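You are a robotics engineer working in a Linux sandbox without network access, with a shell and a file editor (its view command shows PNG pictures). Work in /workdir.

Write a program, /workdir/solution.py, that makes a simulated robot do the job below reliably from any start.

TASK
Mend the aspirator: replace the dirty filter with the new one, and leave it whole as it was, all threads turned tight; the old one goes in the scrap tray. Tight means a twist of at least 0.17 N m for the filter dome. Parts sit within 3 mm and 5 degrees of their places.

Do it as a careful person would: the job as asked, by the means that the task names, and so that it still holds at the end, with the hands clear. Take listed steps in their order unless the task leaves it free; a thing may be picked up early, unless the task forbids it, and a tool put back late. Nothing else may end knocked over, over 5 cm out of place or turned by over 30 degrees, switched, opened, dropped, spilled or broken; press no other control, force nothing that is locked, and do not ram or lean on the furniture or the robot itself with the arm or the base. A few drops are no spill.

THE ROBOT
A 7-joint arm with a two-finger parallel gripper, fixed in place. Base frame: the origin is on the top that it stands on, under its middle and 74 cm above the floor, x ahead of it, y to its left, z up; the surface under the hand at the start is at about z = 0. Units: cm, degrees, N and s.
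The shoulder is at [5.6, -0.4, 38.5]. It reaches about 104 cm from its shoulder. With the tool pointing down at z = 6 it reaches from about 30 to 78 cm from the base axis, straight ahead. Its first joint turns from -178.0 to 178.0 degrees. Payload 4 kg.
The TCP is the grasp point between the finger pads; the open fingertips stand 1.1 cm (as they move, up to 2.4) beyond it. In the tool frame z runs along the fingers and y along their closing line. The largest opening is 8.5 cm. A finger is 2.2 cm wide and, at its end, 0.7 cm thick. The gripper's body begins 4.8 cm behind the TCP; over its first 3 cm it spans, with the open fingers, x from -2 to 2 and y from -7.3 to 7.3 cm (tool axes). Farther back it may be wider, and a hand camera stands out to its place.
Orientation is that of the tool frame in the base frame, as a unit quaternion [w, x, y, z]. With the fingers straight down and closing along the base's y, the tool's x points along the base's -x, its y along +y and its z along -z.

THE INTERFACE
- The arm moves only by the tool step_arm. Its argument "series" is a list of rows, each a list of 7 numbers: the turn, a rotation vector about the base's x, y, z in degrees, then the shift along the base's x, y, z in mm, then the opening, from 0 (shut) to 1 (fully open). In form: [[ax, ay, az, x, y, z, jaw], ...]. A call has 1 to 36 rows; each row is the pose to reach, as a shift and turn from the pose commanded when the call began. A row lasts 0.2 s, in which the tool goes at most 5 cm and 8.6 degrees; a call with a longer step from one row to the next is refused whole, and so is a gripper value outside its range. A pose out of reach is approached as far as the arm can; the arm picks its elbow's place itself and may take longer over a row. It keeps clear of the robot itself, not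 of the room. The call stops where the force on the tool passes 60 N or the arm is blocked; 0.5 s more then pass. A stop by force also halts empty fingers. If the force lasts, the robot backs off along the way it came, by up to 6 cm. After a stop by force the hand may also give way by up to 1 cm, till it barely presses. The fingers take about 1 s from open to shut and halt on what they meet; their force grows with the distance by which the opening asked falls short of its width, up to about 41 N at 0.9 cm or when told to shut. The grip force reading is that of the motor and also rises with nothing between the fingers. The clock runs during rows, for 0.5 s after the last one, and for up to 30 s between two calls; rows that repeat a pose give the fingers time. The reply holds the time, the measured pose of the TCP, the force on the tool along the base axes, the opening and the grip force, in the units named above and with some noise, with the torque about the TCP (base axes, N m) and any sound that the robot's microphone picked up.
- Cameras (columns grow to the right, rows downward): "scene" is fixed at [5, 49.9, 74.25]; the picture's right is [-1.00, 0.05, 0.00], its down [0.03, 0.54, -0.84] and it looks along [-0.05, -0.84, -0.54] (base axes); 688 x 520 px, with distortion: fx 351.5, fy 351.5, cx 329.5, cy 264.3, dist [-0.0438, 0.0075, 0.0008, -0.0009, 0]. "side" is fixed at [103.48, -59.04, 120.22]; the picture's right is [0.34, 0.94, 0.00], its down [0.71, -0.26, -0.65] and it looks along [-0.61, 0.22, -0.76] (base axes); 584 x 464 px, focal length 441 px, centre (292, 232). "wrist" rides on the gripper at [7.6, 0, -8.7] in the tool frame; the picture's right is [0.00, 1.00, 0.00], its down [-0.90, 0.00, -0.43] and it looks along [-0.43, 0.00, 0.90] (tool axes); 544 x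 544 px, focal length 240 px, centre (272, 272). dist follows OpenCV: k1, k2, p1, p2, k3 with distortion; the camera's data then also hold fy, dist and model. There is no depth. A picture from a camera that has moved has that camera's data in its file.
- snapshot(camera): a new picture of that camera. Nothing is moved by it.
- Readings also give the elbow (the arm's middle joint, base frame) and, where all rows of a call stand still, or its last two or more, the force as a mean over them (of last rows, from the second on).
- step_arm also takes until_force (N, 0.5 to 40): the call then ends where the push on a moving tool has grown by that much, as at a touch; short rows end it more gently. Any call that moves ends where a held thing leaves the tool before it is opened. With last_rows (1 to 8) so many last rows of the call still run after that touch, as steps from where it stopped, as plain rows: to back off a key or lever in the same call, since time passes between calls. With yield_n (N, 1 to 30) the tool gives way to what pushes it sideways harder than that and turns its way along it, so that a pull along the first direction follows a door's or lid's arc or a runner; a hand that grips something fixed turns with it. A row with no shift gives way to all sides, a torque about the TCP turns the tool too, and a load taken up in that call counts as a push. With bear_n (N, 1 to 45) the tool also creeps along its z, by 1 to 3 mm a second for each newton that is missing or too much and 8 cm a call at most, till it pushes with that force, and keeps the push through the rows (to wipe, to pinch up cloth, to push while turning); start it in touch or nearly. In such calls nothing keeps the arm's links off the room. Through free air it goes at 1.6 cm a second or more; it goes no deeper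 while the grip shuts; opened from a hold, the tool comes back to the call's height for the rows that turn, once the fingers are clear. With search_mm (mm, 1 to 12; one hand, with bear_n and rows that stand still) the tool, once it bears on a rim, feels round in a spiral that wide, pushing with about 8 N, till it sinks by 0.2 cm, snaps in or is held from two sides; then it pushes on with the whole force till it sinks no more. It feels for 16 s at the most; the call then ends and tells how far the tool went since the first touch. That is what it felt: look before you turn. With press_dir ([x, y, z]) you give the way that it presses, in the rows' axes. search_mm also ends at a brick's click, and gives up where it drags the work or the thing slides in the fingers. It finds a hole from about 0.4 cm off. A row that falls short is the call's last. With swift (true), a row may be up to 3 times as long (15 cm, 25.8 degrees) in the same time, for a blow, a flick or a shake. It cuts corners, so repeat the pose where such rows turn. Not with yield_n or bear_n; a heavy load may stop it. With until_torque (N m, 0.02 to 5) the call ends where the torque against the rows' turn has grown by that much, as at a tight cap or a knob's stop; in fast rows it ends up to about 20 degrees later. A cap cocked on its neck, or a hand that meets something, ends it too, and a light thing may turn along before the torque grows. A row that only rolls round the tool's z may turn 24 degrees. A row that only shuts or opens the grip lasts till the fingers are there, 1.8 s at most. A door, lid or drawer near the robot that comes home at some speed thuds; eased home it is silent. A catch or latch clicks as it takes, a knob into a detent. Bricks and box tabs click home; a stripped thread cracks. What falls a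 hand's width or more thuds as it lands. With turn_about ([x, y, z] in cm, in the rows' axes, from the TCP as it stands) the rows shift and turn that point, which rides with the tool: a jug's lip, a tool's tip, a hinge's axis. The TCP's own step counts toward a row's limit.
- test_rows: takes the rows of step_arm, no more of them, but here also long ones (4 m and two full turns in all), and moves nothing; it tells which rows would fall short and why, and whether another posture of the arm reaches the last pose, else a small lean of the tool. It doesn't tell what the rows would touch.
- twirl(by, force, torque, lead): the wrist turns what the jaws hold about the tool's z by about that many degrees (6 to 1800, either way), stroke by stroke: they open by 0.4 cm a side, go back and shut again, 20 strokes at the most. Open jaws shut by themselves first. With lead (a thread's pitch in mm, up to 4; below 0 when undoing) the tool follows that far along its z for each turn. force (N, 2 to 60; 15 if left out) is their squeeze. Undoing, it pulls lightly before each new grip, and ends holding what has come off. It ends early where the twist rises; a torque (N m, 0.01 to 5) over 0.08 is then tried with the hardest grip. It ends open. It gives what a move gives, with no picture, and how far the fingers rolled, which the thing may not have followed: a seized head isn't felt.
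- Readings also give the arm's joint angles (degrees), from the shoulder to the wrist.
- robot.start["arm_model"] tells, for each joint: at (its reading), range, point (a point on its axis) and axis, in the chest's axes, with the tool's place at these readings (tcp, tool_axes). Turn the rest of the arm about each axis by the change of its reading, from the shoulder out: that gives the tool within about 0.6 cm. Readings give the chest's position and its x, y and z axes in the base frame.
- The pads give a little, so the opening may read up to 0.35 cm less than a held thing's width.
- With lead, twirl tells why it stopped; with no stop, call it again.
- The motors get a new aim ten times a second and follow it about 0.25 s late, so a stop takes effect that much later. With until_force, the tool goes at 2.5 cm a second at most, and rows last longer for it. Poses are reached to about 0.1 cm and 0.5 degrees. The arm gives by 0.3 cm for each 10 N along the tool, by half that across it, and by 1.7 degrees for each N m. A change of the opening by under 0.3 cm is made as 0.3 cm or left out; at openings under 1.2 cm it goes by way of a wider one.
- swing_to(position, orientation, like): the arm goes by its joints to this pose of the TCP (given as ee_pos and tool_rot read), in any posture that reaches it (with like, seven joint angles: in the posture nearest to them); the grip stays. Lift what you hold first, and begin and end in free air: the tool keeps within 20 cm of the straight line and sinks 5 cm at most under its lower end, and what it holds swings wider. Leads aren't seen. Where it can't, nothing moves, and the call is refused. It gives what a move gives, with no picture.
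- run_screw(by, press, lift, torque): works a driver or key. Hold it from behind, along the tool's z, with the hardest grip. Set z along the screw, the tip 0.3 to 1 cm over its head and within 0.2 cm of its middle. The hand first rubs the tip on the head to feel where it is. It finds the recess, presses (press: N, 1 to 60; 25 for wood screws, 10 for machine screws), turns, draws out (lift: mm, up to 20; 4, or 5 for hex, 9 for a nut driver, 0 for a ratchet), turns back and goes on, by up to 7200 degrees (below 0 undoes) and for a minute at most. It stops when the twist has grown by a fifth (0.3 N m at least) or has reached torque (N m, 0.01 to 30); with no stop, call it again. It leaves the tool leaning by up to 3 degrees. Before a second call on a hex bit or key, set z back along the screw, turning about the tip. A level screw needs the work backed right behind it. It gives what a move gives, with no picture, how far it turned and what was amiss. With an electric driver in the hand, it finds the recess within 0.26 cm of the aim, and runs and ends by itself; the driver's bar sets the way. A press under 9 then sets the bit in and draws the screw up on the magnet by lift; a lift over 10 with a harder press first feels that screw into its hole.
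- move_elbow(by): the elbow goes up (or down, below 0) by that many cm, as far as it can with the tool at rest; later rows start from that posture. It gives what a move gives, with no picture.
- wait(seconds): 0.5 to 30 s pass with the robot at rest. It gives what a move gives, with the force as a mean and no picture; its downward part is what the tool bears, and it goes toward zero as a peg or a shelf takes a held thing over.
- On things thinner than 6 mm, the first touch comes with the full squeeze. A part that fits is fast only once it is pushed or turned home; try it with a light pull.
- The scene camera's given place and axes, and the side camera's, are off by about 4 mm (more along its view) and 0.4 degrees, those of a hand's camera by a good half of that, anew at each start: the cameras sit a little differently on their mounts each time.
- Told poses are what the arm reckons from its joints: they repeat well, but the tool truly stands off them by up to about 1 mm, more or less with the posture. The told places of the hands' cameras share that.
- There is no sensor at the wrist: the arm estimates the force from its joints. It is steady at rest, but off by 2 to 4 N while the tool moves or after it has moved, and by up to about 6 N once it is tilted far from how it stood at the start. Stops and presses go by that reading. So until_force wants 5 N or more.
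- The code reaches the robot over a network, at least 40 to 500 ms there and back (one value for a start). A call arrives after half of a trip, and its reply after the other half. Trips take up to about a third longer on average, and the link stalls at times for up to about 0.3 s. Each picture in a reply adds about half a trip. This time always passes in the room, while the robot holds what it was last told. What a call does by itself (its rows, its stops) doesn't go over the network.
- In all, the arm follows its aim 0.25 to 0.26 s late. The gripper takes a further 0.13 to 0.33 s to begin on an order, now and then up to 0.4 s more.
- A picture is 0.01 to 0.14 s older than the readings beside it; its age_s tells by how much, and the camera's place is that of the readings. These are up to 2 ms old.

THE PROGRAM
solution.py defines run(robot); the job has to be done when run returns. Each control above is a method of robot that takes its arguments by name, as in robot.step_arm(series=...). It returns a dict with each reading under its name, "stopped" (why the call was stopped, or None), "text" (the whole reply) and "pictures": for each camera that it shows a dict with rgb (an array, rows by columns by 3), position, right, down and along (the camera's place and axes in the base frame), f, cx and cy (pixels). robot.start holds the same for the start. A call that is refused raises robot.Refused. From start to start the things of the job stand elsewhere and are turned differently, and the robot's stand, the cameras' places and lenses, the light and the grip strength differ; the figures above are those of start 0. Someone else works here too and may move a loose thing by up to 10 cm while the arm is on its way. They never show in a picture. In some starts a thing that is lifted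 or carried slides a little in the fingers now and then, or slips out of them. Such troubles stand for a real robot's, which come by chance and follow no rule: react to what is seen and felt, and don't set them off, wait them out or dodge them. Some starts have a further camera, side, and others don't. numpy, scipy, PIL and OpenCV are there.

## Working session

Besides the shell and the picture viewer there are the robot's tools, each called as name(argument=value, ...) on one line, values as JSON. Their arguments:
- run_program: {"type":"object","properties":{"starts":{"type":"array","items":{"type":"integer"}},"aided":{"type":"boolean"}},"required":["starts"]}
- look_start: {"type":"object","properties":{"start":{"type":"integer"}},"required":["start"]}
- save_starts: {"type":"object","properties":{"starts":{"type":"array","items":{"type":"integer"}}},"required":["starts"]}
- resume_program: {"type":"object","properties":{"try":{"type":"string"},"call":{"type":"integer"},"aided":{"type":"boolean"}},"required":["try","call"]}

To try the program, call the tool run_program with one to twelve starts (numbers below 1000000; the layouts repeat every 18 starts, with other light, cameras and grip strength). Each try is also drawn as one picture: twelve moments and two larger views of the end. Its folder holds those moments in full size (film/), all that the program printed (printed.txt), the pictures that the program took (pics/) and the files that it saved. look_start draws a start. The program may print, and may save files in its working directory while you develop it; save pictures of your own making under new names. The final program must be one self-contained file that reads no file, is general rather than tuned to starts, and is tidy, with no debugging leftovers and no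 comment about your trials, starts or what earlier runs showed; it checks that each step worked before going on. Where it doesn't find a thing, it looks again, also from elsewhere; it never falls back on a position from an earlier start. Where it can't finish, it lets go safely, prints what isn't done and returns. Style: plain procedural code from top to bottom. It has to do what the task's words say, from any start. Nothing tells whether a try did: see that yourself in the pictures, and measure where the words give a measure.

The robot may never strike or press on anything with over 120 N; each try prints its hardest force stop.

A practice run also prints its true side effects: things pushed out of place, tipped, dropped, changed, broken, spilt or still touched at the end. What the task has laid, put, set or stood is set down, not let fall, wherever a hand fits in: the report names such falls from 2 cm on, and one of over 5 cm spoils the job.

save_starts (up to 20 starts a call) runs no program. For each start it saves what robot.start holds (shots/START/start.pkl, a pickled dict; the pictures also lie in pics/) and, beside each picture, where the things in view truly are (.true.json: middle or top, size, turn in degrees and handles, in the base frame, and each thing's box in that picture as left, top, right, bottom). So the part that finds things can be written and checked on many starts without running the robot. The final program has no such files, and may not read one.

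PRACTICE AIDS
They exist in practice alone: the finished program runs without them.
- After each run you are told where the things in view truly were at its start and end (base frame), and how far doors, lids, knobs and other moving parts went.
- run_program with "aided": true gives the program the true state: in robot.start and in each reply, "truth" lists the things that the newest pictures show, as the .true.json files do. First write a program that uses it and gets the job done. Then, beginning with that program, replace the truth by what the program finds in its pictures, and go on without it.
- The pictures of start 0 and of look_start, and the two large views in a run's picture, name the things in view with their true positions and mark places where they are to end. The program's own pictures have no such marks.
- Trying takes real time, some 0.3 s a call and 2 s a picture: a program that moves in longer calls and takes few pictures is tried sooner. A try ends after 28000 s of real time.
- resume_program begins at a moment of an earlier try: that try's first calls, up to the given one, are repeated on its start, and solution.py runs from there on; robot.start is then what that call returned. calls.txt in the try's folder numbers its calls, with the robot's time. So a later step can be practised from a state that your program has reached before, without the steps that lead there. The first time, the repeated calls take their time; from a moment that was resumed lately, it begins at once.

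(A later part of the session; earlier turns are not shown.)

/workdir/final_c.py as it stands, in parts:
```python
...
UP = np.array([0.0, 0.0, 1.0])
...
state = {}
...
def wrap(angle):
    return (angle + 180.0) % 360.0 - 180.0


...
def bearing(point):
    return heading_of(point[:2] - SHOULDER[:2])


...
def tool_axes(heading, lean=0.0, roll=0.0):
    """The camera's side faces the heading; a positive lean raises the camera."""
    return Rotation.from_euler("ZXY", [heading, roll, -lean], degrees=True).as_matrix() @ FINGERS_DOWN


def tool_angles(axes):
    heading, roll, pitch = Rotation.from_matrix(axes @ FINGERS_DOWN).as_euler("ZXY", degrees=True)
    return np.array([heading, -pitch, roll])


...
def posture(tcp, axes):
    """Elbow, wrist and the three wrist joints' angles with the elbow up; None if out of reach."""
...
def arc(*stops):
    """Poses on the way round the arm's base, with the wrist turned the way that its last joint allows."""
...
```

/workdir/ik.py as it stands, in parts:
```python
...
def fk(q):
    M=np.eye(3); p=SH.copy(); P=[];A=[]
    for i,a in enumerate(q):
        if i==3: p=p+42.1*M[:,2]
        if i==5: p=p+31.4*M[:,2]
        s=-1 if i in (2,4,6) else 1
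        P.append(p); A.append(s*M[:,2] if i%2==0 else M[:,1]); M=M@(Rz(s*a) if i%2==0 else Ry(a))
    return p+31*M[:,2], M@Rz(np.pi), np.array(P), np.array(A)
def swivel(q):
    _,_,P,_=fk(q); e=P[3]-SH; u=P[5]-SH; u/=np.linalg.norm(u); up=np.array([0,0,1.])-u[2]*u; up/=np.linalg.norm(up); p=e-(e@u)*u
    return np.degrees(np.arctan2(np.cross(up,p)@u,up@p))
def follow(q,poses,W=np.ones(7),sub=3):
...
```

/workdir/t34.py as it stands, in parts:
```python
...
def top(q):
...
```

```bash
cd /workdir && cat > t35.py <<'EOF'
exec(open('t34.py').read().split('for piece,thr')[0])
good=[]
for m in sel:
    state['reply']={'joint angles':np.degrees(m[3])}
    a,b=ik.fk(m[3])[:2],ik.fk(m[4])[:2]; way=arc(a,b)
    if all(posture(*p) is not None for p in way) and abs(ik.swivel(ik.follow(m[3],way,sub=2)[-1])-ik.swivel(m[4]))<20 and (abs(tool_angles(a[1])[1])>20 or abs(tool_angles(b[1])[1])>20): good.append(m)
print(len(good))
for mode in sys.argv[1:]:
    res=[]
    for run,n,who,q0,q1 in good:
        a,b=ik.fk(q0)[:2],ik.fk(q1)[:2]
        A,B=[tool_angles(m)-[bearing(p),0,0] for p,m in (a,b)]
        legs=[b]
        if mode!='old' and abs(A[1]-B[1])>20 and abs(wrap(A[0]-B[0]))>15:
            if B[1]>A[1]: legs=[(b[0]+4*UP,tool_axes(bearing(b[0])+B[0],A[1],B[2])),b]
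            else: legs=[(a[0]+4*UP,tool_axes(bearing(a[0])+A[0],B[1],A[2])),b]
        q=q0; mx=0
        for g in legs:
            state['reply']={'joint angles':np.degrees(q)}
            qs=ik.follow(q,arc(ik.fk(q)[:2],g),sub=2); q=qs[-1]; mx=max(mx,*[abs(ik.swivel(t)) for t in qs[len(qs)//4:]])
            if mode=='fix' and abs(ik.swivel(q))>15: q=top(q)
        res.append((round(mx),run,n,who[7:20],np.round(wrap(A[:2])).tolist(),np.round(wrap(B[:2])).tolist()))
    print(mode,np.percentile([r[0] for r in res],[50,90,99,100]))
    for r in sorted(res,reverse=True)[:7]: print('   ',*r)
EOF
python t35.py old split > a.txt & python t35.py fix > b.txt; wait; cat a.txt b.txt
```

```text
2369 853
183
old [ 9.   23.8  47.62 80.  ]
    80 035_start7 58 put_aside<sta [-89.0, -22.0] [-1.0, 69.0]
    55 020_start5 143 put_aside<sta [55.0, -22.0] [-0.0, 68.0]
    46 020_start11 61 put_aside<sta [-79.0, -20.0] [-0.0, 68.0]
    44 028_start5014 153 put_aside<sta [-49.0, -8.0] [0.0, 68.0]
    42 021_start7 164 put_aside<sta [-57.0, -12.0] [-0.0, 68.0]
    36 019_start3 30 put_aside<sta [-75.0, -26.0] [-0.0, 68.0]
    34 028_start5029 43 put_aside<sta [-59.0, -22.0] [-0.0, 68.0]
split [ 10.  174.8 180.  180. ]
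    180 034_start4 42 put_aside<sta [-59.0, -22.0] [0.0, 68.0]
    180 030_start4 41 put_aside<sta [-60.0, -22.0] [0.0, 68.0]
    180 028_start5014 137 hover<take<st [40.0, -0.0] [-50.0, -27.0]
    180 021_start4 42 put_aside<sta [-59.0, -22.0] [-33.0, 17.0]
    180 021_start16 40 hover<take<st [-36.0, -0.0] [-152.0, -24.0]
    179 028_start5029 43 put_aside<sta [-59.0, -22.0] [-0.0, 68.0]
    179 028_start5014 126 hover<take<st [40.0, -0.0] [-48.0, -23.0]
2369 853
183
fix [ 10.  174.8 180.  180. ]
    180 034_start4 42 put_aside<sta [-59.0, -22.0] [0.0, 68.0]
    180 030_start4 41 put_aside<sta [-60.0, -22.0] [0.0, 68.0]
    180 028_start5014 137 hover<take<st [40.0, -0.0] [-50.0, -27.0]
    180 021_start4 42 put_aside<sta [-59.0, -22.0] [-33.0, 17.0]
    180 021_start16 40 hover<take<st [-36.0, -0.0] [-152.0, -24.0]
    179 028_start5029 43 put_aside<sta [-59.0, -22.0] [-0.0, 68.0]
    179 028_start5014 126 hover<take<st [40.0, -0.0] [-48.0, -23.0]
```

```bash
cd /workdir && python - <<'EOF'
s=open('t35.py').read()
i=s.index("        if mode!='old'"); j=s.index("        q=q0; mx=0")
s=s[:i]+"        if mode!='old' and B[1]>40: legs=[(b[0]+4*UP,tool_axes(bearing(b[0]))),b]\n"+s[j:]
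s=s.replace("if mode=='fix' and abs(ik.swivel(q))>15","if mode.startswith('fix') and abs(ik.swivel(q))>int(mode[3:])")
open('t35.py','w').write(s)
EOF
python t35.py split fix22 > a.txt & python t35.py fix12 > b.txt; wait; cat a.txt b.txt
```

```text
2369 853
183
split [ 8.   20.   30.18 33.  ]
    33 028_start5018 42 put_aside<sta [-0.0, -22.0] [-0.0, 68.0]
    31 020_start6 36 hover<take<st [0.0, 0.0] [-1.0, -22.0]
    30 034_start6 41 put_aside<sta [-0.0, -22.0] [0.0, 68.0]
    30 034_start14 41 put_aside<sta [-0.0, -22.0] [0.0, 68.0]
    27 035_start7 58 put_aside<sta [-89.0, -22.0] [-1.0, 69.0]
    26 030_start6 36 hover<take<st [0.0, 0.0] [-1.0, -22.0]
    26 021_start6 47 put_aside<sta [33.0, -22.0] [0.0, 68.0]
fix22 [ 8. 20. 30. 31.]
    31 020_start6 36 hover<take<st [0.0, 0.0] [-1.0, -22.0]
    30 034_start6 41 put_aside<sta [-0.0, -22.0] [0.0, 68.0]
    30 034_start14 41 put_aside<sta [-0.0, -22.0] [0.0, 68.0]
    27 035_start7 58 put_aside<sta [-89.0, -22.0] [-1.0, 69.0]
    26 030_start6 36 hover<take<st [0.0, 0.0] [-1.0, -22.0]
    26 021_start6 47 put_aside<sta [33.0, -22.0] [0.0, 68.0]
    26 020_start5 143 put_aside<sta [55.0, -22.0] [-0.0, 68.0]
2369 853
183
fix12 [ 8.   18.   25.18 31.  ]
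    31 020_start6 36 hover<take<st [0.0, 0.0] [-1.0, -22.0]
    26 030_start6 36 hover<take<st [0.0, 0.0] [-1.0, -22.0]
    25 035_start7 41 hover<take<st [145.0, -12.0] [53.0, 30.0]
    25 028_start5018 44 overview<roun [-0.0, 68.0] [0.0, 12.0]
    24 020_start11 160 hover<take<lo [0.0, 68.0] [0.0, 0.0]
    23 028_start5018 42 put_aside<sta [-0.0, -22.0] [-0.0, 68.0]
    23 020_start5 137 hover<take<st [-40.0, 0.0] [53.0, -23.0]
```

```bash
cd /workdir; cat src/40_handle.py; cat src/50_job.py
```

```text
# ---------------------------------------------------------------- taking and setting down

def spins():
    """Turns of the camera's side away from straight outward, the least first."""
    return sorted(range(-150, 151, 15), key=abs)


def breadth(name, axis, axes):
    """A part's width between the fingers once they have turned it square, and its width as it lies."""
    part, along = PARTS[name], min(abs(axis @ axes[:, 1]), 1.0)
    as_it_lies = 2 * (part["half"] * along + part["radius"] * np.sqrt(1 - along ** 2))
    return 2 * part["half" if along > 0.7 else "radius"], as_it_lies


def lying_grasp(name, centre, axes, width, opening):
    """The TCP that takes a lying part as deeply as the surface under it allows, or None."""
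    radius = PARTS[name]["radius"]
    spheres = np.vstack([hand_spheres(width), hand_spheres(opening)])
    for bite in np.arange(0.4 + 0.3 * radius, 0.25, -0.1):
        tcp = centre - (fingertip(width) - bite) * axes[:, 2]
        if (tcp[2] + spheres[:, :3] @ axes[2] - spheres[:, 3]).min() > centre[2] - radius + 0.2:
            return tcp
    return None


def grasps(name, centre, axis):
    """Free ways (tcp, axes, opening) to take a part: first those from which it can be stood up, last the skew ones."""
    standing = abs(axis[2]) > 0.8
    if standing:
        leans = (0, 15, 30) if axis[2] > 0 else (-22, 0, 15, 30)
        ways = [(tool_axes(bearing(centre) + spin, lean), 0, play)
                for play in (1.7, 0.9) for lean in leans for spin in spins()]
    else:
        turns = [(0, np.degrees(np.arcsin(axis[2])) - 22)] * (name != "dirty filter")
        turns += [(turn, lean) for pair in ((0, 180), (90, -90)) for lean in (0, 15, 30, -15) for turn in pair]
        ways = ((tool_axes(heading_of(axis) + turn + skew, lean, roll), slide, play)
                for skews, rolls, slides, play in (((0,), (0, -8, 8), (0,), 1.5),
                                                   ((0, -12, 12, -24, 24), (0, -10, 10, -20, 20), (0, -1, 1), 0.7))
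                for turn, lean in turns for skew, roll, slide in itertools.product(skews, rolls, slides)
                if not (slide and turn % 180))
    for axes, slide, play in ways:
        width, as_it_lies = breadth(name, axis, axes)
        opening = min(as_it_lies + play, FULL_OPENING)
        tcp = (centre - PARTS[name]["hold"] * axes[:, 2] if standing
               else lying_grasp(name, centre + slide * axis, axes, width, opening))
        if tcp is not None and opening > as_it_lies + 0.6 and all(
                wrist_at_ease(tcp + step, axes) and clearance(tcp + step, axes, opening, (name, "table")) > 0.13 * play
                for step in (0, -3 * axes[:, 2], -6 * axes[:, 2], 3 * UP)):
            yield tcp, axes, opening


def upright_lean(axis):
    """The tool's lean at which an axis, given in the tool frame, points up."""
    return np.degrees(np.arctan2(axis[0], -axis[2])) if abs(axis[1]) < 0.5 else 180.0


def hover(name):
    """Bring the open hand over a part and measure its place from there; returns the grasp."""
    centre, axis = find(name)
    grasp = next(grasps(name, centre, axis), None)
    if grasp is None:
        raise Stuck(f"the hand cannot get at the {name}")
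    tcp, axes, state["opening"] = grasp
    travel(tcp - 6 * axes[:, 2], axes)
    view = look()
    seen, _, fit = fit_part([view], name, centre, axis, np.eye(3)[:2], [])
    if fit < GOOD_FIT or np.linalg.norm(seen - centre) > 1.0:
        raise Lost(name)
    if name == "new filter" and axis[2] > 0.8 and bore_darkness([view], seen, axis) > BORE_DARKNESS:
        raise Lost(name)
    state["parts"][name] = seen, axis
    return tcp + seen - centre, axes


def reach_for(name, tcp, axes):
    """Put the open fingers round a part without pressing on anything."""
    start = here()
    if not shift(tcp, axes, step=0.5, until_force=12)["stopped"]:
        settle(tcp, axes)
    elif np.linalg.norm(state["tcp"] - tcp) < 0.7:
        rise(0.3)
    else:
        shift(*start)
        raise Lost(name)


def hold(name, centre, axis):
    state.update({"held": name, "in hand": (state["axes"].T @ (centre - state["tcp"]), state["axes"].T @ axis)})


def grip(name):
    """Shut the fingers on a part, where they have to stop at its width; returns its centre and axis."""
    (centre, axis), opening, closing = state["parts"][name], state["opening"], state["axes"][:, 1]
    width, as_it_lies = breadth(name, axis, state["axes"])
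    gripped = set_opening(width - 1.2)["grip_width"]
    if not width - 0.45 < gripped < as_it_lies + 0.45:
        set_opening(opening)
        shift(state["tcp"] - 6 * state["axes"][:, 2])
        raise Lost(name)
    if gripped < width + 0.3:
        along = axis @ closing
        axis = unit(axis - along * closing) if abs(along) < 0.7 else np.sign(along) * closing
    return centre - ((centre - state["tcp"]) @ closing) * closing, axis


def lift(distance, limit=30):
    """Draw the held part slowly up; if it pulls the aspirator along, set it back and let go."""
    name, start = state["held"], state["tcp"]
    reply = shift(start + distance * UP, step=0.25, until_force=limit)
    if reply["stopped"] or reply["force"][2] < -12:
        shift(start, step=0.25)
        let_go()
        rise(6)
        raise Lost(name)


def take(name):
    """Grip a part and lift it a little."""
    reach_for(name, *hover(name))
    hold(name, *grip(name))
    lift(3)


def check_hold(view):
    """Allow for a slide of the held part down the fingers, if the picture shows one."""
    centre, axis = held_pose()
    seen, _, fit = fit_part([view], state["held"], centre, axis, UP[None], [])
    if fit > GOOD_FIT and abs(seen[2] - centre[2]) > 0.55:
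        hold(state["held"], seen, axis)


def resting_poses(spot, leans, turns):
    """Free poses in which the held part rests on a spot."""
    name, (centre, axis) = state["held"], state["in hand"]
    opening = state["reply"]["grip_width"] + 1.9
    for lean, spin in itertools.product(leans, turns):
        axes = tool_axes(bearing(spot) + spin, lean)
        tcp = spot + rest_height(name, axes @ axis) * UP - axes @ centre
        if all(wrist_at_ease(tcp + z * UP, axes) and clearance(tcp + z * UP, axes, opening, ("table",)) > 0.6
               for z in (0, 4, 8)):
            yield tcp, axes


def free_spots():
    """Bare spots of the table in front of the leaflet, those with the shortest ways first."""
    view = state["overview"]
    spots = np.array([polar(radius, bearing(seat()) + turn, 0)
                      for radius in range(40, 69, 3) for turn in range(-72, 73, 3)])
    disc = np.array([radius * level(angle) for radius in (0, 2.5, 5, 7) for angle in range(0, 360, 20)])
    free = sample(view["table"], project(view, spots[:, None] + disc)).mean(axis=1) > 0.93
    free &= obstacle_distance(spots + 2 * UP, ("table",)) > 7.5
    if "leaflet" in state:
        free &= to_local(state["leaflet"], spots)[:, 1] < -LEAFLET["half"][1] - 5
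    ways = np.linalg.norm(spots - seat(), axis=1) + 1.2 * np.linalg.norm(spots - state["tcp"], axis=1)
    return spots[free][np.argsort(ways[free])]


def aside_pose():
    """Where to set the held part down: upright if the hand can lean so far, else lying so that it can next time."""
    name, (centre, axis) = state["held"], state["in hand"]
    leans = [wrap(upright_lean(axis) + turn) for turn in (0, -90, 90)] if abs(axis[1]) < 0.5 else [0]
    lean = min(leans, key=lambda lean: max(-38 - lean, lean - 72, 0))
    for spot in free_spots():
        for tcp, axes in resting_poses(spot, [np.clip(lean, -38, 72)], [0] if lean > 40 else spins()):
            rest = settled(name, tcp + axes @ centre, axes @ axis)
            following = next(grasps(name, *rest), None)
            if following and (rest[1][2] < 0 or -1 < upright_lean(following[1].T @ rest[1]) < 72):
                return tcp, axes
    raise Stuck(f"there is no free place for the {name}")


def set_down(tcp):
    """Lower the held part until it rests, with the TCP at about this point, and let go."""
    name = state["held"]
    shift(tcp + 1.5 * UP, step=0.4, until_force=10)
    for force in (5, 8):
        if lower_to_touch(3.0, force) and state["tcp"][2] < tcp[2] + 0.4:
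            break
    slid = np.clip(state["tcp"][2] - tcp[2], -1.5, 1.5)
    let_go()
    centre, axis = state["parts"][name]
    state["parts"][name] = centre - slid * UP, axis
    rise(7)


def put_aside():
    tcp, axes = aside_pose()
    travel(tcp + 4 * UP, axes)
    set_down(tcp)


def stand_up(name):
    """Have a part stand on its open end where the hand can take it from straight above."""
    for _ in range(6):
        if state["held"] is None:
            centre, axis = find(name)
            grasp = next(grasps(name, centre, axis), None)
            if grasp and axis[2] > 0.97 and grasp[1][2, 2] < -0.999 and centre[2] < PARTS[name]["half"] + 1.3:
                state["parts"][name] = centre, UP
                return
            take(name)
        put_aside()
    raise Stuck(f"the {name} does not stand up")


# ---------------------------------------------------------------- the job
# Each step tells whether it has worked, and is tried again if not.

def survey():
    """Find the things that stand still, and measure the camera's mount against the housing."""
    shift(np.r_[state["tcp"][:2], max(state["tcp"][2], 40)])
    views = [find_housing()]
    state["parts"].update({"filter dome": (seat(), UP), "dirty filter": (seat(), UP)})
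    find_leaflet()
    find_tray()
    for along, spin in ((-4, 0), (4.8, 115), (4.8, 0), (4.8, -115)):
        tcp = to_world(state["housing"], [along, 0, SEATED_Z + 8])
        travel(tcp, tool_axes(bearing(tcp) + spin))
        views.append(look())
    place, share = fit_outline(views, HOUSING, state["housing"], calibrate=True)
    if share < 0.35 or np.abs(state["mount"]).max() > 1.5:
        state["mount"] = np.zeros(6)
        return False
    move_housing(place)
    return True


def ready_new_filter():
    stand_up("new filter")
    hover("new filter")
    return True


def over_seat(height):
    """Bring the upright hand over the seat and look; returns the picture, or None if the aspirator has moved."""
    travel(seat() + height * UP, tool_axes(bearing(seat())))
    view = look()
    return view if check_housing(view) else None


def unscrew_dome():
    """Turn the dome off its thread and lift it over the filter; tells whether it is then held.

    A dome that sits loose at the thread's start does not turn back, but follows a light pull.
    """
    name = "filter dome"
    overview(state["housing"])
    opening = state["opening"] = 2 * PARTS[name]["radius"] + 1.8
    if not over_seat(7):
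        return False
    reach_for(name, np.r_[seat()[:2], state["parts"][name][0][2] + PARTS[name]["hold"]], state["axes"])
    grip(name)
    for _ in range(3):
        stopped = note(state["robot"].twirl(by=-900, force=25, lead=-THREAD_PITCH_MM, torque=UNDO_NM))["stopped"]
        if stopped:
            break
    if "come off" not in (stopped or ""):
        set_opening(opening)
        grip(name)
    hold(name, state["tcp"] - UP, UP)
    lift(6, limit=12)
    return True


def park_dome():
    name = "filter dome"
    if state["held"] is None and on_seat(find(name)[0]) and not unscrew_dome():
        return False
    stand_up(name)
    return True


def in_tray(centre):
    return centre[2] < TRAY["top"] + 0.7 and box_distance(centre[None], state["tray"], TRAY["half"], np.inf)[0] < -1.2


def over_tray():
    """Bring the held part over the tray's middle; returns the TCP at which it will rest there."""
    for _ in range(4):
        pose = next(resting_poses(np.r_[state["tray"][:2], TRAY["floor"]], (0, 8, 16, 24, 32, 40), spins()), None)
        if pose is None:
            raise Stuck("the hand cannot get into the scrap tray")
        travel(pose[0] + 9 * UP, pose[1])
        if check_tray(look()):
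            return pose[0]
    raise Stuck("the scrap tray is not where it was seen")


def scrap_dirty_filter():
    name = "dirty filter"
    centre, _ = find(name)
    find_tray()
    if in_tray(centre):
        return True
    if on_seat(centre) and not over_seat(8):
        return False
    take(name)
    set_down(over_tray())
    view = look()
    centre, _, fit = fit_part([view], name, *state["parts"][name], np.eye(3)[:2])
    check_tray(view)
    if fit < GOOD_FIT or not in_tray(centre):
        raise Lost(name)
    return True


def lower_onto_seat(name, home, near_home):
    """Carry a standing part over the seat and feel it onto it; tells whether it went on, still held.

    It is on if it sinks to within home of its seated height, or to within near_home after a search.
    """
    stand_up(name)
    take(name)
    view = over_seat(8)
    if view is None:
        return False
    check_hold(view)
    axes = tool_axes(bearing(seat()))
    above = seat() + 2.2 * UP - axes @ state["in hand"][0]
    shift(above + 4 * UP, axes)
    for search_mm in (4, 7):
        shift(above, axes, step=0.4, until_force=10)
        if not state["reply"]["stopped"]:
            settle(above, axes)
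        lower_to_touch(3.0)
        if held_pose()[0][2] < SEATED_Z + home:
            return True
        bear(10, rows=5, search_mm=search_mm)
        if held_pose()[0][2] < SEATED_Z + near_home and on_seat(held_pose()[0]):
            return True
        bear(2)
        lift(2, limit=12)
    lift(5, limit=12)
    put_aside()
    raise Lost(name)


def fit_new_filter():
    name = "new filter"
    if not lower_onto_seat(name, home=0.6, near_home=1.1):
        return False
    clicked = any(bear(force) for force in (20, 32, 45)) or clicks(shift(state["tcp"] - 0.25 * UP, step=0.05))
    bear(2)
    if not clicked:
        clicked = bool(shift(state["tcp"] + 0.8 * UP, step=0.05, until_force=5)["stopped"])
        clicked |= bear(45)
        bear(2)
    let_go()
    rise(6)
    centre, _, fit = fit_part([look()], name, seat(), UP, np.eye(3)[:2], [])
    if not clicked or fit < GOOD_FIT or np.linalg.norm(centre - seat()) > 0.3:
        raise Lost(name)
    state["parts"][name] = seat(), UP
    return True


def dome_is_tight():
    """Grip the dome and turn it gently; it is tight if it takes the twist within a few degrees."""
    axes = tool_axes(bearing(seat()))
    send(arc(here(), (state["tcp"], axes)))
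    width = 2 * PARTS["filter dome"]["radius"]
    gripped = abs(set_opening(width - 1.2)["grip_width"] - width) < 0.45
    turn = [(state["tcp"], tool_axes(bearing(seat()) - angle)) for angle in np.arange(0.5, 15, 0.5)]
    stopped = send(turn, until_torque=TIGHT_NM)["stopped"]
    set_opening(width + 1.8)
    return gripped and "torque" in (stopped or "")


def dome_is_home():
    """Feel the dome's top with shut fingers; a cocked dome stands higher than a seated one."""
    top = seat() + (PARTS["filter dome"]["half"] + fingertip(0.0)) * UP
    shift(np.r_[state["tcp"][:2], top[2] + 2.5])
    set_opening(0.0)
    shift(top + 1.5 * UP)
    home = lower_to_touch(2.5) and state["tcp"][2] < top[2] + 0.35
    rise(3)
    return home


def screw_dome_on():
    name = "filter dome"
    if not park_dome() or not lower_onto_seat(name, home=1.1, near_home=2.0):
        return False
    state["held"], state["parts"][name] = None, (seat(), UP)
    for _ in range(2):
        reply = note(state["robot"].twirl(by=1400, force=25, lead=THREAD_PITCH_MM, torque=TIGHT_NM))
        if "twist" in (reply["stopped"] or ""):
            break
    set_opening(2 * PARTS[name]["radius"] + 1.8)
    return dome_is_tight() & dome_is_home()


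def go_clear():
    set_opening(FULL_OPENING)
    travel(np.r_[state["tcp"][:2], 32], tool_axes(bearing(state["tcp"])))
    return True


def persist(step):
    """Try a step until it has worked; a part that is lost on the way is sought anew."""
    for _ in range(8):
        try:
            if step():
                return
        except Lost as lost:
            state["parts"].pop(lost.args[0], None)
    raise Stuck("it did not work in several tries")


def give_up():
    """Set down what is held, on a free spot if there is one, and take the hand away."""
    for way in (put_aside, lambda: set_down(state["tcp"] * [1, 1, 0])):
        if state["held"]:
            with contextlib.suppress(Stuck, Lost, state["robot"].Refused):
                way()
    with contextlib.suppress(Stuck, Lost, state["robot"].Refused):
        set_opening(FULL_OPENING)
        rise(max(30 - state["tcp"][2], 0))


def run(robot):
    state.clear()
    state.update(robot=robot, held=None, parts={}, opening=FULL_OPENING, mount=np.zeros(6))
    note(robot.start)
    steps = [(survey, "finding the aspirator and the scrap tray"),
             (ready_new_filter, "standing the new filter ready"),
             (park_dome, "taking the dome off"),
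             (scrap_dirty_filter, "putting the dirty filter in the scrap tray"),
             (fit_new_filter, "pressing the new filter on"),
             (screw_dome_on, "screwing the dome tight"),
             (go_clear, "taking the hand clear")]
    for number, (step, _) in enumerate(steps):
        try:
            persist(step)
        except (Stuck, robot.Refused) as trouble:
            give_up()
            print(f"Stopped, as {trouble}. Not done: " + "; ".join(words for _, words in steps[number:]) + ".")
            return
    print("The new filter is in, the dome is tight and the dirty filter is in the scrap tray.")
```

```bash
cd /workdir; cat src/00_head.py src/10_motion.py; cat build.sh ed.py
```

```text
"""Replace the aspirator's dirty filter with the new one and screw the dome back on."""
import contextlib
import functools
import itertools

import cv2
import numpy as np
from scipy.ndimage import map_coordinates
from scipy.optimize import least_squares, minimize
from scipy.spatial.transform import Rotation

# Lengths are in cm, angles in degrees, forces in N.
UP = np.array([0.0, 0.0, 1.0])
FINGERS_DOWN = np.diag([1.0, -1.0, -1.0])
SHOULDER = np.array([6.0, 0.0, 38.5])
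UPPER_ARM, FOREARM, HAND = 42.1, 31.4, 31.0
FULL_OPENING = 8.5
CAMERA = np.array([7.6, 0.0, -8.6])

# The aspirator's housing: its outline as two rings (half sizes, corner radius, height), and its
# collar, spigot, gauge and hose nipple as drums (x, y, radius, top).
HOUSING = dict(half=(10.0, 6.0), top=5.6, seat=(4.8, 0.0),
               rings=[((10.0, 6.0), 1.9, 1.0), ((9.93, 5.92), 1.8, 5.57)],
               drums=[(4.8, 0.0, 2.3, 7.0), (4.8, 0.0, 0.5, 8.5), (-4.8, 0.3, 2.8, 6.6), (6.3, -6.6, 0.9, 4.0)])
TRAY = dict(half=(6.5, 5.0), top=2.8, floor=0.4, rings=[((5.5, 4.0), 1.3, 0.1), ((6.45, 4.95), 1.5, 2.7)])
LEAFLET = dict(half=(21.0, 9.65), top=26.5, slope=0.577)

# The three round parts. A part's axis points from its open end to its closed end. Its skin is a
# profile of (radius, height) corners, each with the colour of the surface that leads up to it.
PARTS = {
    "new filter": dict(radius=1.4, half=2.1, hold=1.7, signs=["blue"], skin=[
        (0.0, -2.1, None), (1.4, -2.1, "blue"), (1.4, -1.67, "blue"), (1.4, 1.67, "pleats"),
        (1.4, 2.1, "blue"), (0.0, 2.1, "blue")]),
    "dirty filter": dict(radius=1.4, half=2.1, hold=1.7, signs=["brown", "slate"], skin=[
        (0.0, -2.1, None), (1.4, -2.1, "slate"), (1.4, -1.67, "slate"), (1.4, 1.67, "brown"),
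        (1.4, 2.1, "slate"), (0.0, 2.1, "slate")]),
    "filter dome": dict(radius=2.6, half=3.3, hold=0.9, signs=["teal"], skin=[
        (2.2, -2.1, None), (2.2, -3.3, "teal"), (2.6, -3.3, "teal"), (2.6, -2.1, "teal"), (2.2, -2.1, "teal"),
        (2.55, -2.1, "glass"), (2.55, 2.6, "glass"), (1.9, 3.3, "glass"), (0.0, 3.3, "glass")]),
}
SEATED_Z = 9.1
CRUISE_Z = 17.0
TABLE_TINT = (-0.16, -0.13)  # log of red and of blue over green, under white light
BORE_DARKNESS = 0.25
GOOD_FIT = 0.35
THREAD_PITCH_MM = 4.0
TIGHT_NM = 0.3
UNDO_NM = 0.8  # more would turn the whole aspirator

state = {}


class Stuck(Exception):
    """The job cannot be carried on."""


class Lost(Exception):
    """The part named is not where it was thought to be, in the hand or on the table."""


# ---------------------------------------------------------------- geometry

def wrap(angle):
    return (angle + 180.0) % 360.0 - 180.0


def unit(vector):
    return vector / np.linalg.norm(vector)


def level(heading):
    return np.array([np.cos(np.radians(heading)), np.sin(np.radians(heading)), 0.0])


def heading_of(vector):
    return float(np.degrees(np.arctan2(vector[1], vector[0])))


def bearing(point):
    return heading_of(point[:2] - SHOULDER[:2])


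def polar(radius, azimuth, z):
    return np.r_[SHOULDER[:2], z] + radius * level(azimuth)


def tool_axes(heading, lean=0.0, roll=0.0):
    """The camera's side faces the heading; a positive lean raises the camera."""
    return Rotation.from_euler("ZXY", [heading, roll, -lean], degrees=True).as_matrix() @ FINGERS_DOWN


def tool_angles(axes):
    heading, roll, pitch = Rotation.from_matrix(axes @ FINGERS_DOWN).as_euler("ZXY", degrees=True)
    return np.array([heading, -pitch, roll])


def to_world(place, points):
    """Points given in the frame of a place (x, y, yaw) on the table."""
    return np.asarray(points, float) @ np.array([level(place[2]), level(place[2] + 90), UP]) + [place[0], place[1], 0]


def to_local(place, points):
    return (points - [place[0], place[1], 0]) @ np.array([level(place[2]), level(place[2] + 90), UP]).T


def seat():
    return to_world(state["housing"], [*HOUSING["seat"], SEATED_Z])


def on_seat(point):
    return np.linalg.norm((point - seat())[:2]) < 1.0


def fingertip(opening):
    """How far the fingertips stand beyond the TCP."""
    return np.sqrt(5.7 ** 2 - (opening / 2 - 0.63) ** 2) - 3.3


def posture(tcp, axes):
    """Elbow, wrist and the three wrist joints' angles with the elbow up; None if out of reach."""
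    wrist = tcp - HAND * axes[:, 2]
    span = np.linalg.norm(wrist - SHOULDER)
    if not 27.0 < span < UPPER_ARM + FOREARM - 0.7:
        return None
    outward, sideways = level(bearing(wrist)), level(bearing(wrist) + 90)
    rise = np.arcsin((wrist - SHOULDER)[2] / span)
    rise += np.arccos((UPPER_ARM ** 2 + span ** 2 - FOREARM ** 2) / (2 * UPPER_ARM * span))
    elbow = SHOULDER + UPPER_ARM * (np.cos(rise) * outward + np.sin(rise) * UP)
    forearm = unit(wrist - elbow)
    hinge = unit(np.cross(forearm, axes[:, 2]) + 1e-9 * sideways)
    hinge *= np.sign(hinge @ sideways)
    swivel = np.degrees(np.arccos(min(1.0, hinge @ sideways)))
    bend = np.degrees(np.arctan2(np.cross(forearm, axes[:, 2]) @ hinge, forearm @ axes[:, 2]))
    spin = np.degrees(np.arctan2(hinge @ axes[:, 0], -hinge @ axes[:, 1]))
    return elbow, wrist, (swivel, bend, spin)


def hand_spheres(opening):
    """Spheres (x, y, z, radius) in the tool frame that cover the hand and its cameras."""
    pad, tip = opening / 2 + 0.4, fingertip(opening) - 0.4
    groups = [((-0.7, 0.7), (-pad, pad), (tip, tip - 1.2, tip - 2.4), 0.4),
              ((-0.7, 0.7), (-pad - 1.1, pad + 1.1), (tip - 4.6,), 1.3),
              ((0,), (-5.3, -2.7, 0, 2.7, 5.3), (-6.6,), 2.1),
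              ((0,), (-1.5, 1.5), (-11.5,), 4.2),
              ((-3.8,), (0,), (-10.5,), 1.8),
              ((7.8,), (0,), (-9.9,), 2.4),
              ((6.2,), (-3, 0, 3), (-15.5,), 2.3),
              ((0,), (0,), (-16, -21, -26), 4.8)]
    return np.array([(*centre, radius) for *grid, radius in groups for centre in itertools.product(*grid)])


def box_distance(points, place, half, top):
    local = to_local(place, points)
    excess = np.c_[np.abs(local[:, :2]) - half, local[:, 2] - top]
    return np.linalg.norm(np.maximum(excess, 0), axis=1) + np.minimum(excess.max(axis=1), 0)


def drum_distance(points, centre, axis, radius, half):
    along = (points - centre) @ axis
    return np.maximum(np.abs(along) - half, np.linalg.norm(points - centre - np.outer(along, axis), axis=1) - radius)


def obstacle_distance(points, but=()):
    """Distance of each point from the nearest thing that stands on the table."""
    gaps = [box_distance(points, (0, 0, 0), (17.0, 17.0), 14.0)]
    if "table" not in but:
        gaps.append(points[:, 2] - 0.9)
    if "housing" in state:
        local = to_local(state["housing"], points)
        gaps.append(box_distance(points, state["housing"], HOUSING["half"], HOUSING["top"]))
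        gaps += [drum_distance(local, [x, y, 0], UP, radius, top) for x, y, radius, top in HOUSING["drums"]]
    if "tray" in state:
        wall = box_distance(points * [1, 1, 0], state["tray"], TRAY["half"], np.inf)
        gaps.append(np.hypot(np.maximum(wall, -wall - 0.6).clip(0), (points[:, 2] - TRAY["top"]).clip(0)))
    if "leaflet" in state:
        local = to_local(state["leaflet"], points)
        face = (LEAFLET["slope"] * local[:, 2] - local[:, 1] - LEAFLET["half"][1]) / np.hypot(1, LEAFLET["slope"])
        gaps.append(np.maximum(box_distance(points, state["leaflet"], LEAFLET["half"], LEAFLET["top"]), face) - 0.7)
    for name, (centre, axis) in state["parts"].items():
        if name not in but and name != state["held"]:
            gaps.append(drum_distance(points, centre, axis, PARTS[name]["radius"], PARTS[name]["half"]))
    return np.min(gaps, axis=0)


def clearance(tcp, axes, opening, but=()):
    """Smallest gap between the arm, with what it holds, and the things around; -inf if out of reach."""
    arm = posture(tcp, axes)
    if arm is None or abs(arm[2][1]) > 112 or (arm[2][0] > 75 and abs(arm[2][1]) > 7):
        return -np.inf
    spheres = hand_spheres(opening)
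    if state["held"]:
        part, (centre, axis) = PARTS[state["held"]], state["in hand"]
        ends = [(*(centre + side * (part["half"] - 0.6 * part["radius"]) * axis), 1.15 * part["radius"])
                for side in (-1, 1)]
        spheres = np.vstack([spheres, ends])
    links = np.vstack([np.linspace(arm[0], arm[1], 5), np.linspace(arm[0], SHOULDER, 5)[1:4]])
    points = np.vstack([spheres[:, :3] @ axes.T + tcp, links])
    radii = np.r_[spheres[:, 3], np.full(len(links), 5.8)]
    return float((obstacle_distance(points, but) - radii).min())


def wrist_at_ease(tcp, axes):
    """Whether the wrist takes this pose well away from its joints' ends."""
    arm = posture(tcp, axes)
    return arm is not None and arm[2][0] < 65 and arm[2][1] > -102 and abs(arm[2][2]) < 158


# ---------------------------------------------------------------- motion

def note(reply):
    w, x, y, z = reply["tool_rot"]
    state.update(reply=reply, tcp=np.array(reply["ee_pos"], float),
                 axes=Rotation.from_quat([x, y, z, w]).as_matrix())
    name = state["held"]
    if name and (reply["grip_width"] < 2 * PARTS[name]["radius"] - 0.7 or "left the tool" in reply["text"]):
        state["parts"][name], state["held"] = held_pose(), None
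        raise Lost(name)
    return reply


def send(poses, **options):
    """Run through poses (tcp, axes) in calls of up to 36 rows; returns the last reply."""
    tcp, axes = state["tcp"], state["axes"]
    for first in range(0, len(poses), 36):
        batch = poses[first:first + 36]
        rows = [[*Rotation.from_matrix(a @ axes.T).as_rotvec(degrees=True), *(10 * (p - tcp)),
                 state["opening"] / FULL_OPENING] for p, a in batch]
        reply = note(state["robot"].step_arm(series=np.round(rows, 4).tolist(), **options))
        if reply["stopped"] or np.linalg.norm(state["tcp"] - batch[-1][0]) > 2.0:
            break
        tcp, axes = batch[-1]
    return reply


def line(start, goal, step=3.5):
    """Poses on the straight way from one pose to another."""
    turn = Rotation.from_matrix(goal[1] @ start[1].T).as_rotvec(degrees=True)
    count = int(np.ceil(max(np.linalg.norm(goal[0] - start[0]) / step, np.linalg.norm(turn) / 7.5, 1)))
    return [(start[0] + k * (goal[0] - start[0]), Rotation.from_rotvec(k * turn, degrees=True).as_matrix() @ start[1])
            for k in np.arange(1, count + 1) / count]


def arc(*stops):
    """Poses on the way round the arm's base, with the wrist turned the way that its last joint allows."""
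    ends = np.array([[bearing(tcp), np.linalg.norm(tcp[:2] - SHOULDER[:2]), tcp[2], *tool_angles(axes)]
                     for tcp, axes in stops])
    ends[:, 3] = wrap(ends[:, 3] - ends[:, 0])
    ends[0, 3] += 360 * round((state["reply"]["joint angles"][6] - ends[0, 3]) / 360)
    poses = []
    for first, last in zip(ends, ends[1:]):
        change = last - first
        length = np.linalg.norm([np.radians(change[0]) * max(first[1], last[1]), change[1], change[2]])
        turn = np.hypot(change[0] + change[3], abs(change[4]) + abs(change[5]))
        count = int(np.ceil(max(length / 3.5, turn / 7.5, 1)))
        for azimuth, radius, z, spin, lean, roll in np.linspace(first, last, count + 1)[1:]:
            poses.append((polar(radius, azimuth, z), tool_axes(azimuth + spin, lean, roll)))
    return poses


def here():
    return state["tcp"], state["axes"]


def shift(tcp, axes=None, step=3.5, **options):
    return send(line(here(), (tcp, state["axes"] if axes is None else axes), step), **options)


def settle(tcp, axes):
    """Take out what a move has left of its error."""
    for _ in range(2):
        if np.linalg.norm((state["tcp"] - tcp)[:2]) > 0.07:
            send(line(here(), (tcp, axes)) + [(tcp, axes)])


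def route(tcp, axes):
    """A short way up, across and down to a pose that keeps clear of everything; long ways pass over loose things.

    Where the arm cannot go across directly, it goes by way of an upright pose that is easy to reach.
    """
    opening = max(state["opening"], state["reply"]["grip_width"])
    cruise = CRUISE_Z if np.linalg.norm((tcp - state["tcp"])[:2]) > 12 else 0.0
    azimuth = (bearing(state["tcp"]) + bearing(tcp)) / 2
    detours = [(0, [])] + [(z, [(polar(56, azimuth, z), tool_axes(azimuth))]) for z in (20, 30, 40)]
    drawn_in = [(polar(62, bearing(end), CRUISE_Z), turn) for end, turn in (here(), (tcp, axes))]
    detours += [(50, drawn_in[:1] + detours[1][1]), (50, detours[1][1] + drawn_in[1:])]
    lifts = [[(lift + 2 * max(cruise - end[2] - lift, 0), lift) for lift in (0, 3, 6, 10, 14, 19, 25, 32)
              if clearance(end + lift * UP, turn, opening) > -1] for end, turn in (here(), (tcp, axes))]
    ways = sorted(itertools.product(*lifts, detours), key=lambda way: sum(cost for cost, _ in way))
    best = -np.inf, None
    for (_, first), (_, last), (_, via) in ways:
        up, over = (state["tcp"] + first * UP, state["axes"]), (tcp + last * UP, axes)
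        sweep = arc(up, *via, over)
        margin = clearance(*up, opening) + 1.0
        for pose in sweep:
            if margin > best[0] + 0.1:
                margin = min(margin, clearance(*pose, opening))
        if margin > best[0] + 0.1:
            best = margin, line(here(), up) * (first > 0) + sweep + line(over, (tcp, axes)) * (last > 0)
        if margin > 2.0:
            break
    if best[0] < 0.3:
        raise Stuck("there is no free way for the arm")
    return best[1]


def travel(tcp, axes):
    """Go to a pose through free air, and make sure of having got there."""
    for _ in range(3):
        send(route(tcp, axes))
        if state["reply"]["elbow"][2] < posture(tcp, axes)[0][2] - 1.5:
            note(state["robot"].move_elbow(by=30))
        turn = Rotation.from_matrix(axes @ state["axes"].T).magnitude()
        if np.linalg.norm(state["tcp"] - tcp) < 0.6 and np.degrees(turn) < 3:
            return
    raise Stuck("the arm does not get to where it has to go")


def set_opening(opening):
    state["opening"] = min(opening, FULL_OPENING)
    return send([here()] * 2)


def held_pose():
    centre, axis = state["in hand"]
    return state["tcp"] + state["axes"] @ centre, state["axes"] @ axis


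def let_go():
    name, state["held"] = state["held"], None
    state["parts"][name] = settled(name, *held_pose())
    set_opening(state["reply"]["grip_width"] + 1.9)


def rise(distance):
    return shift(state["tcp"] + distance * UP)


def lower_to_touch(distance, force=5.0):
    """Go down slowly by at most this far; tells whether something was touched."""
    return bool(shift(state["tcp"] - distance * UP, step=0.12, until_force=force)["stopped"])


def clicks(reply):
    return "snap" in reply["text"] or "click" in reply["text"]


def bear(force, rows=8, **options):
    """Push straight down with this force; tells whether a click was heard."""
    return clicks(send([here()] * rows, bear_n=force, press_dir=[0, 0, -1], **options))
#!/bin/bash
# build.sh [final | extra debug files]
cd /workdir
if [ "$1" = final ]; then cat src/[0-9]*.py > solution.py; else cat src/[0-9]*.py src/dbg_pre.py src/dbg_post.py "$@" > solution.py; fi
python -m py_compile solution.py && wc -l solution.py
def sub(f,a,b):
    s=open(f).read(); assert s.count(a)==1,(f,s.count(a),a); open(f,'w').write(s.replace(a,b))
def setfn(f,name,text):
    """replace a top-level function"""
    import re
    s=open(f).read()
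    m=re.search(r'^(@[^\n]*\n)?def %s\(.*?(?=^\n\n(?:def |@|# ---|class )|\Z)'%name,s,re.S|re.M)
    assert m,(f,name)
    open(f,'w').write(s[:m.start()]+text.strip('\n')+'\n'+s[m.end():])
```

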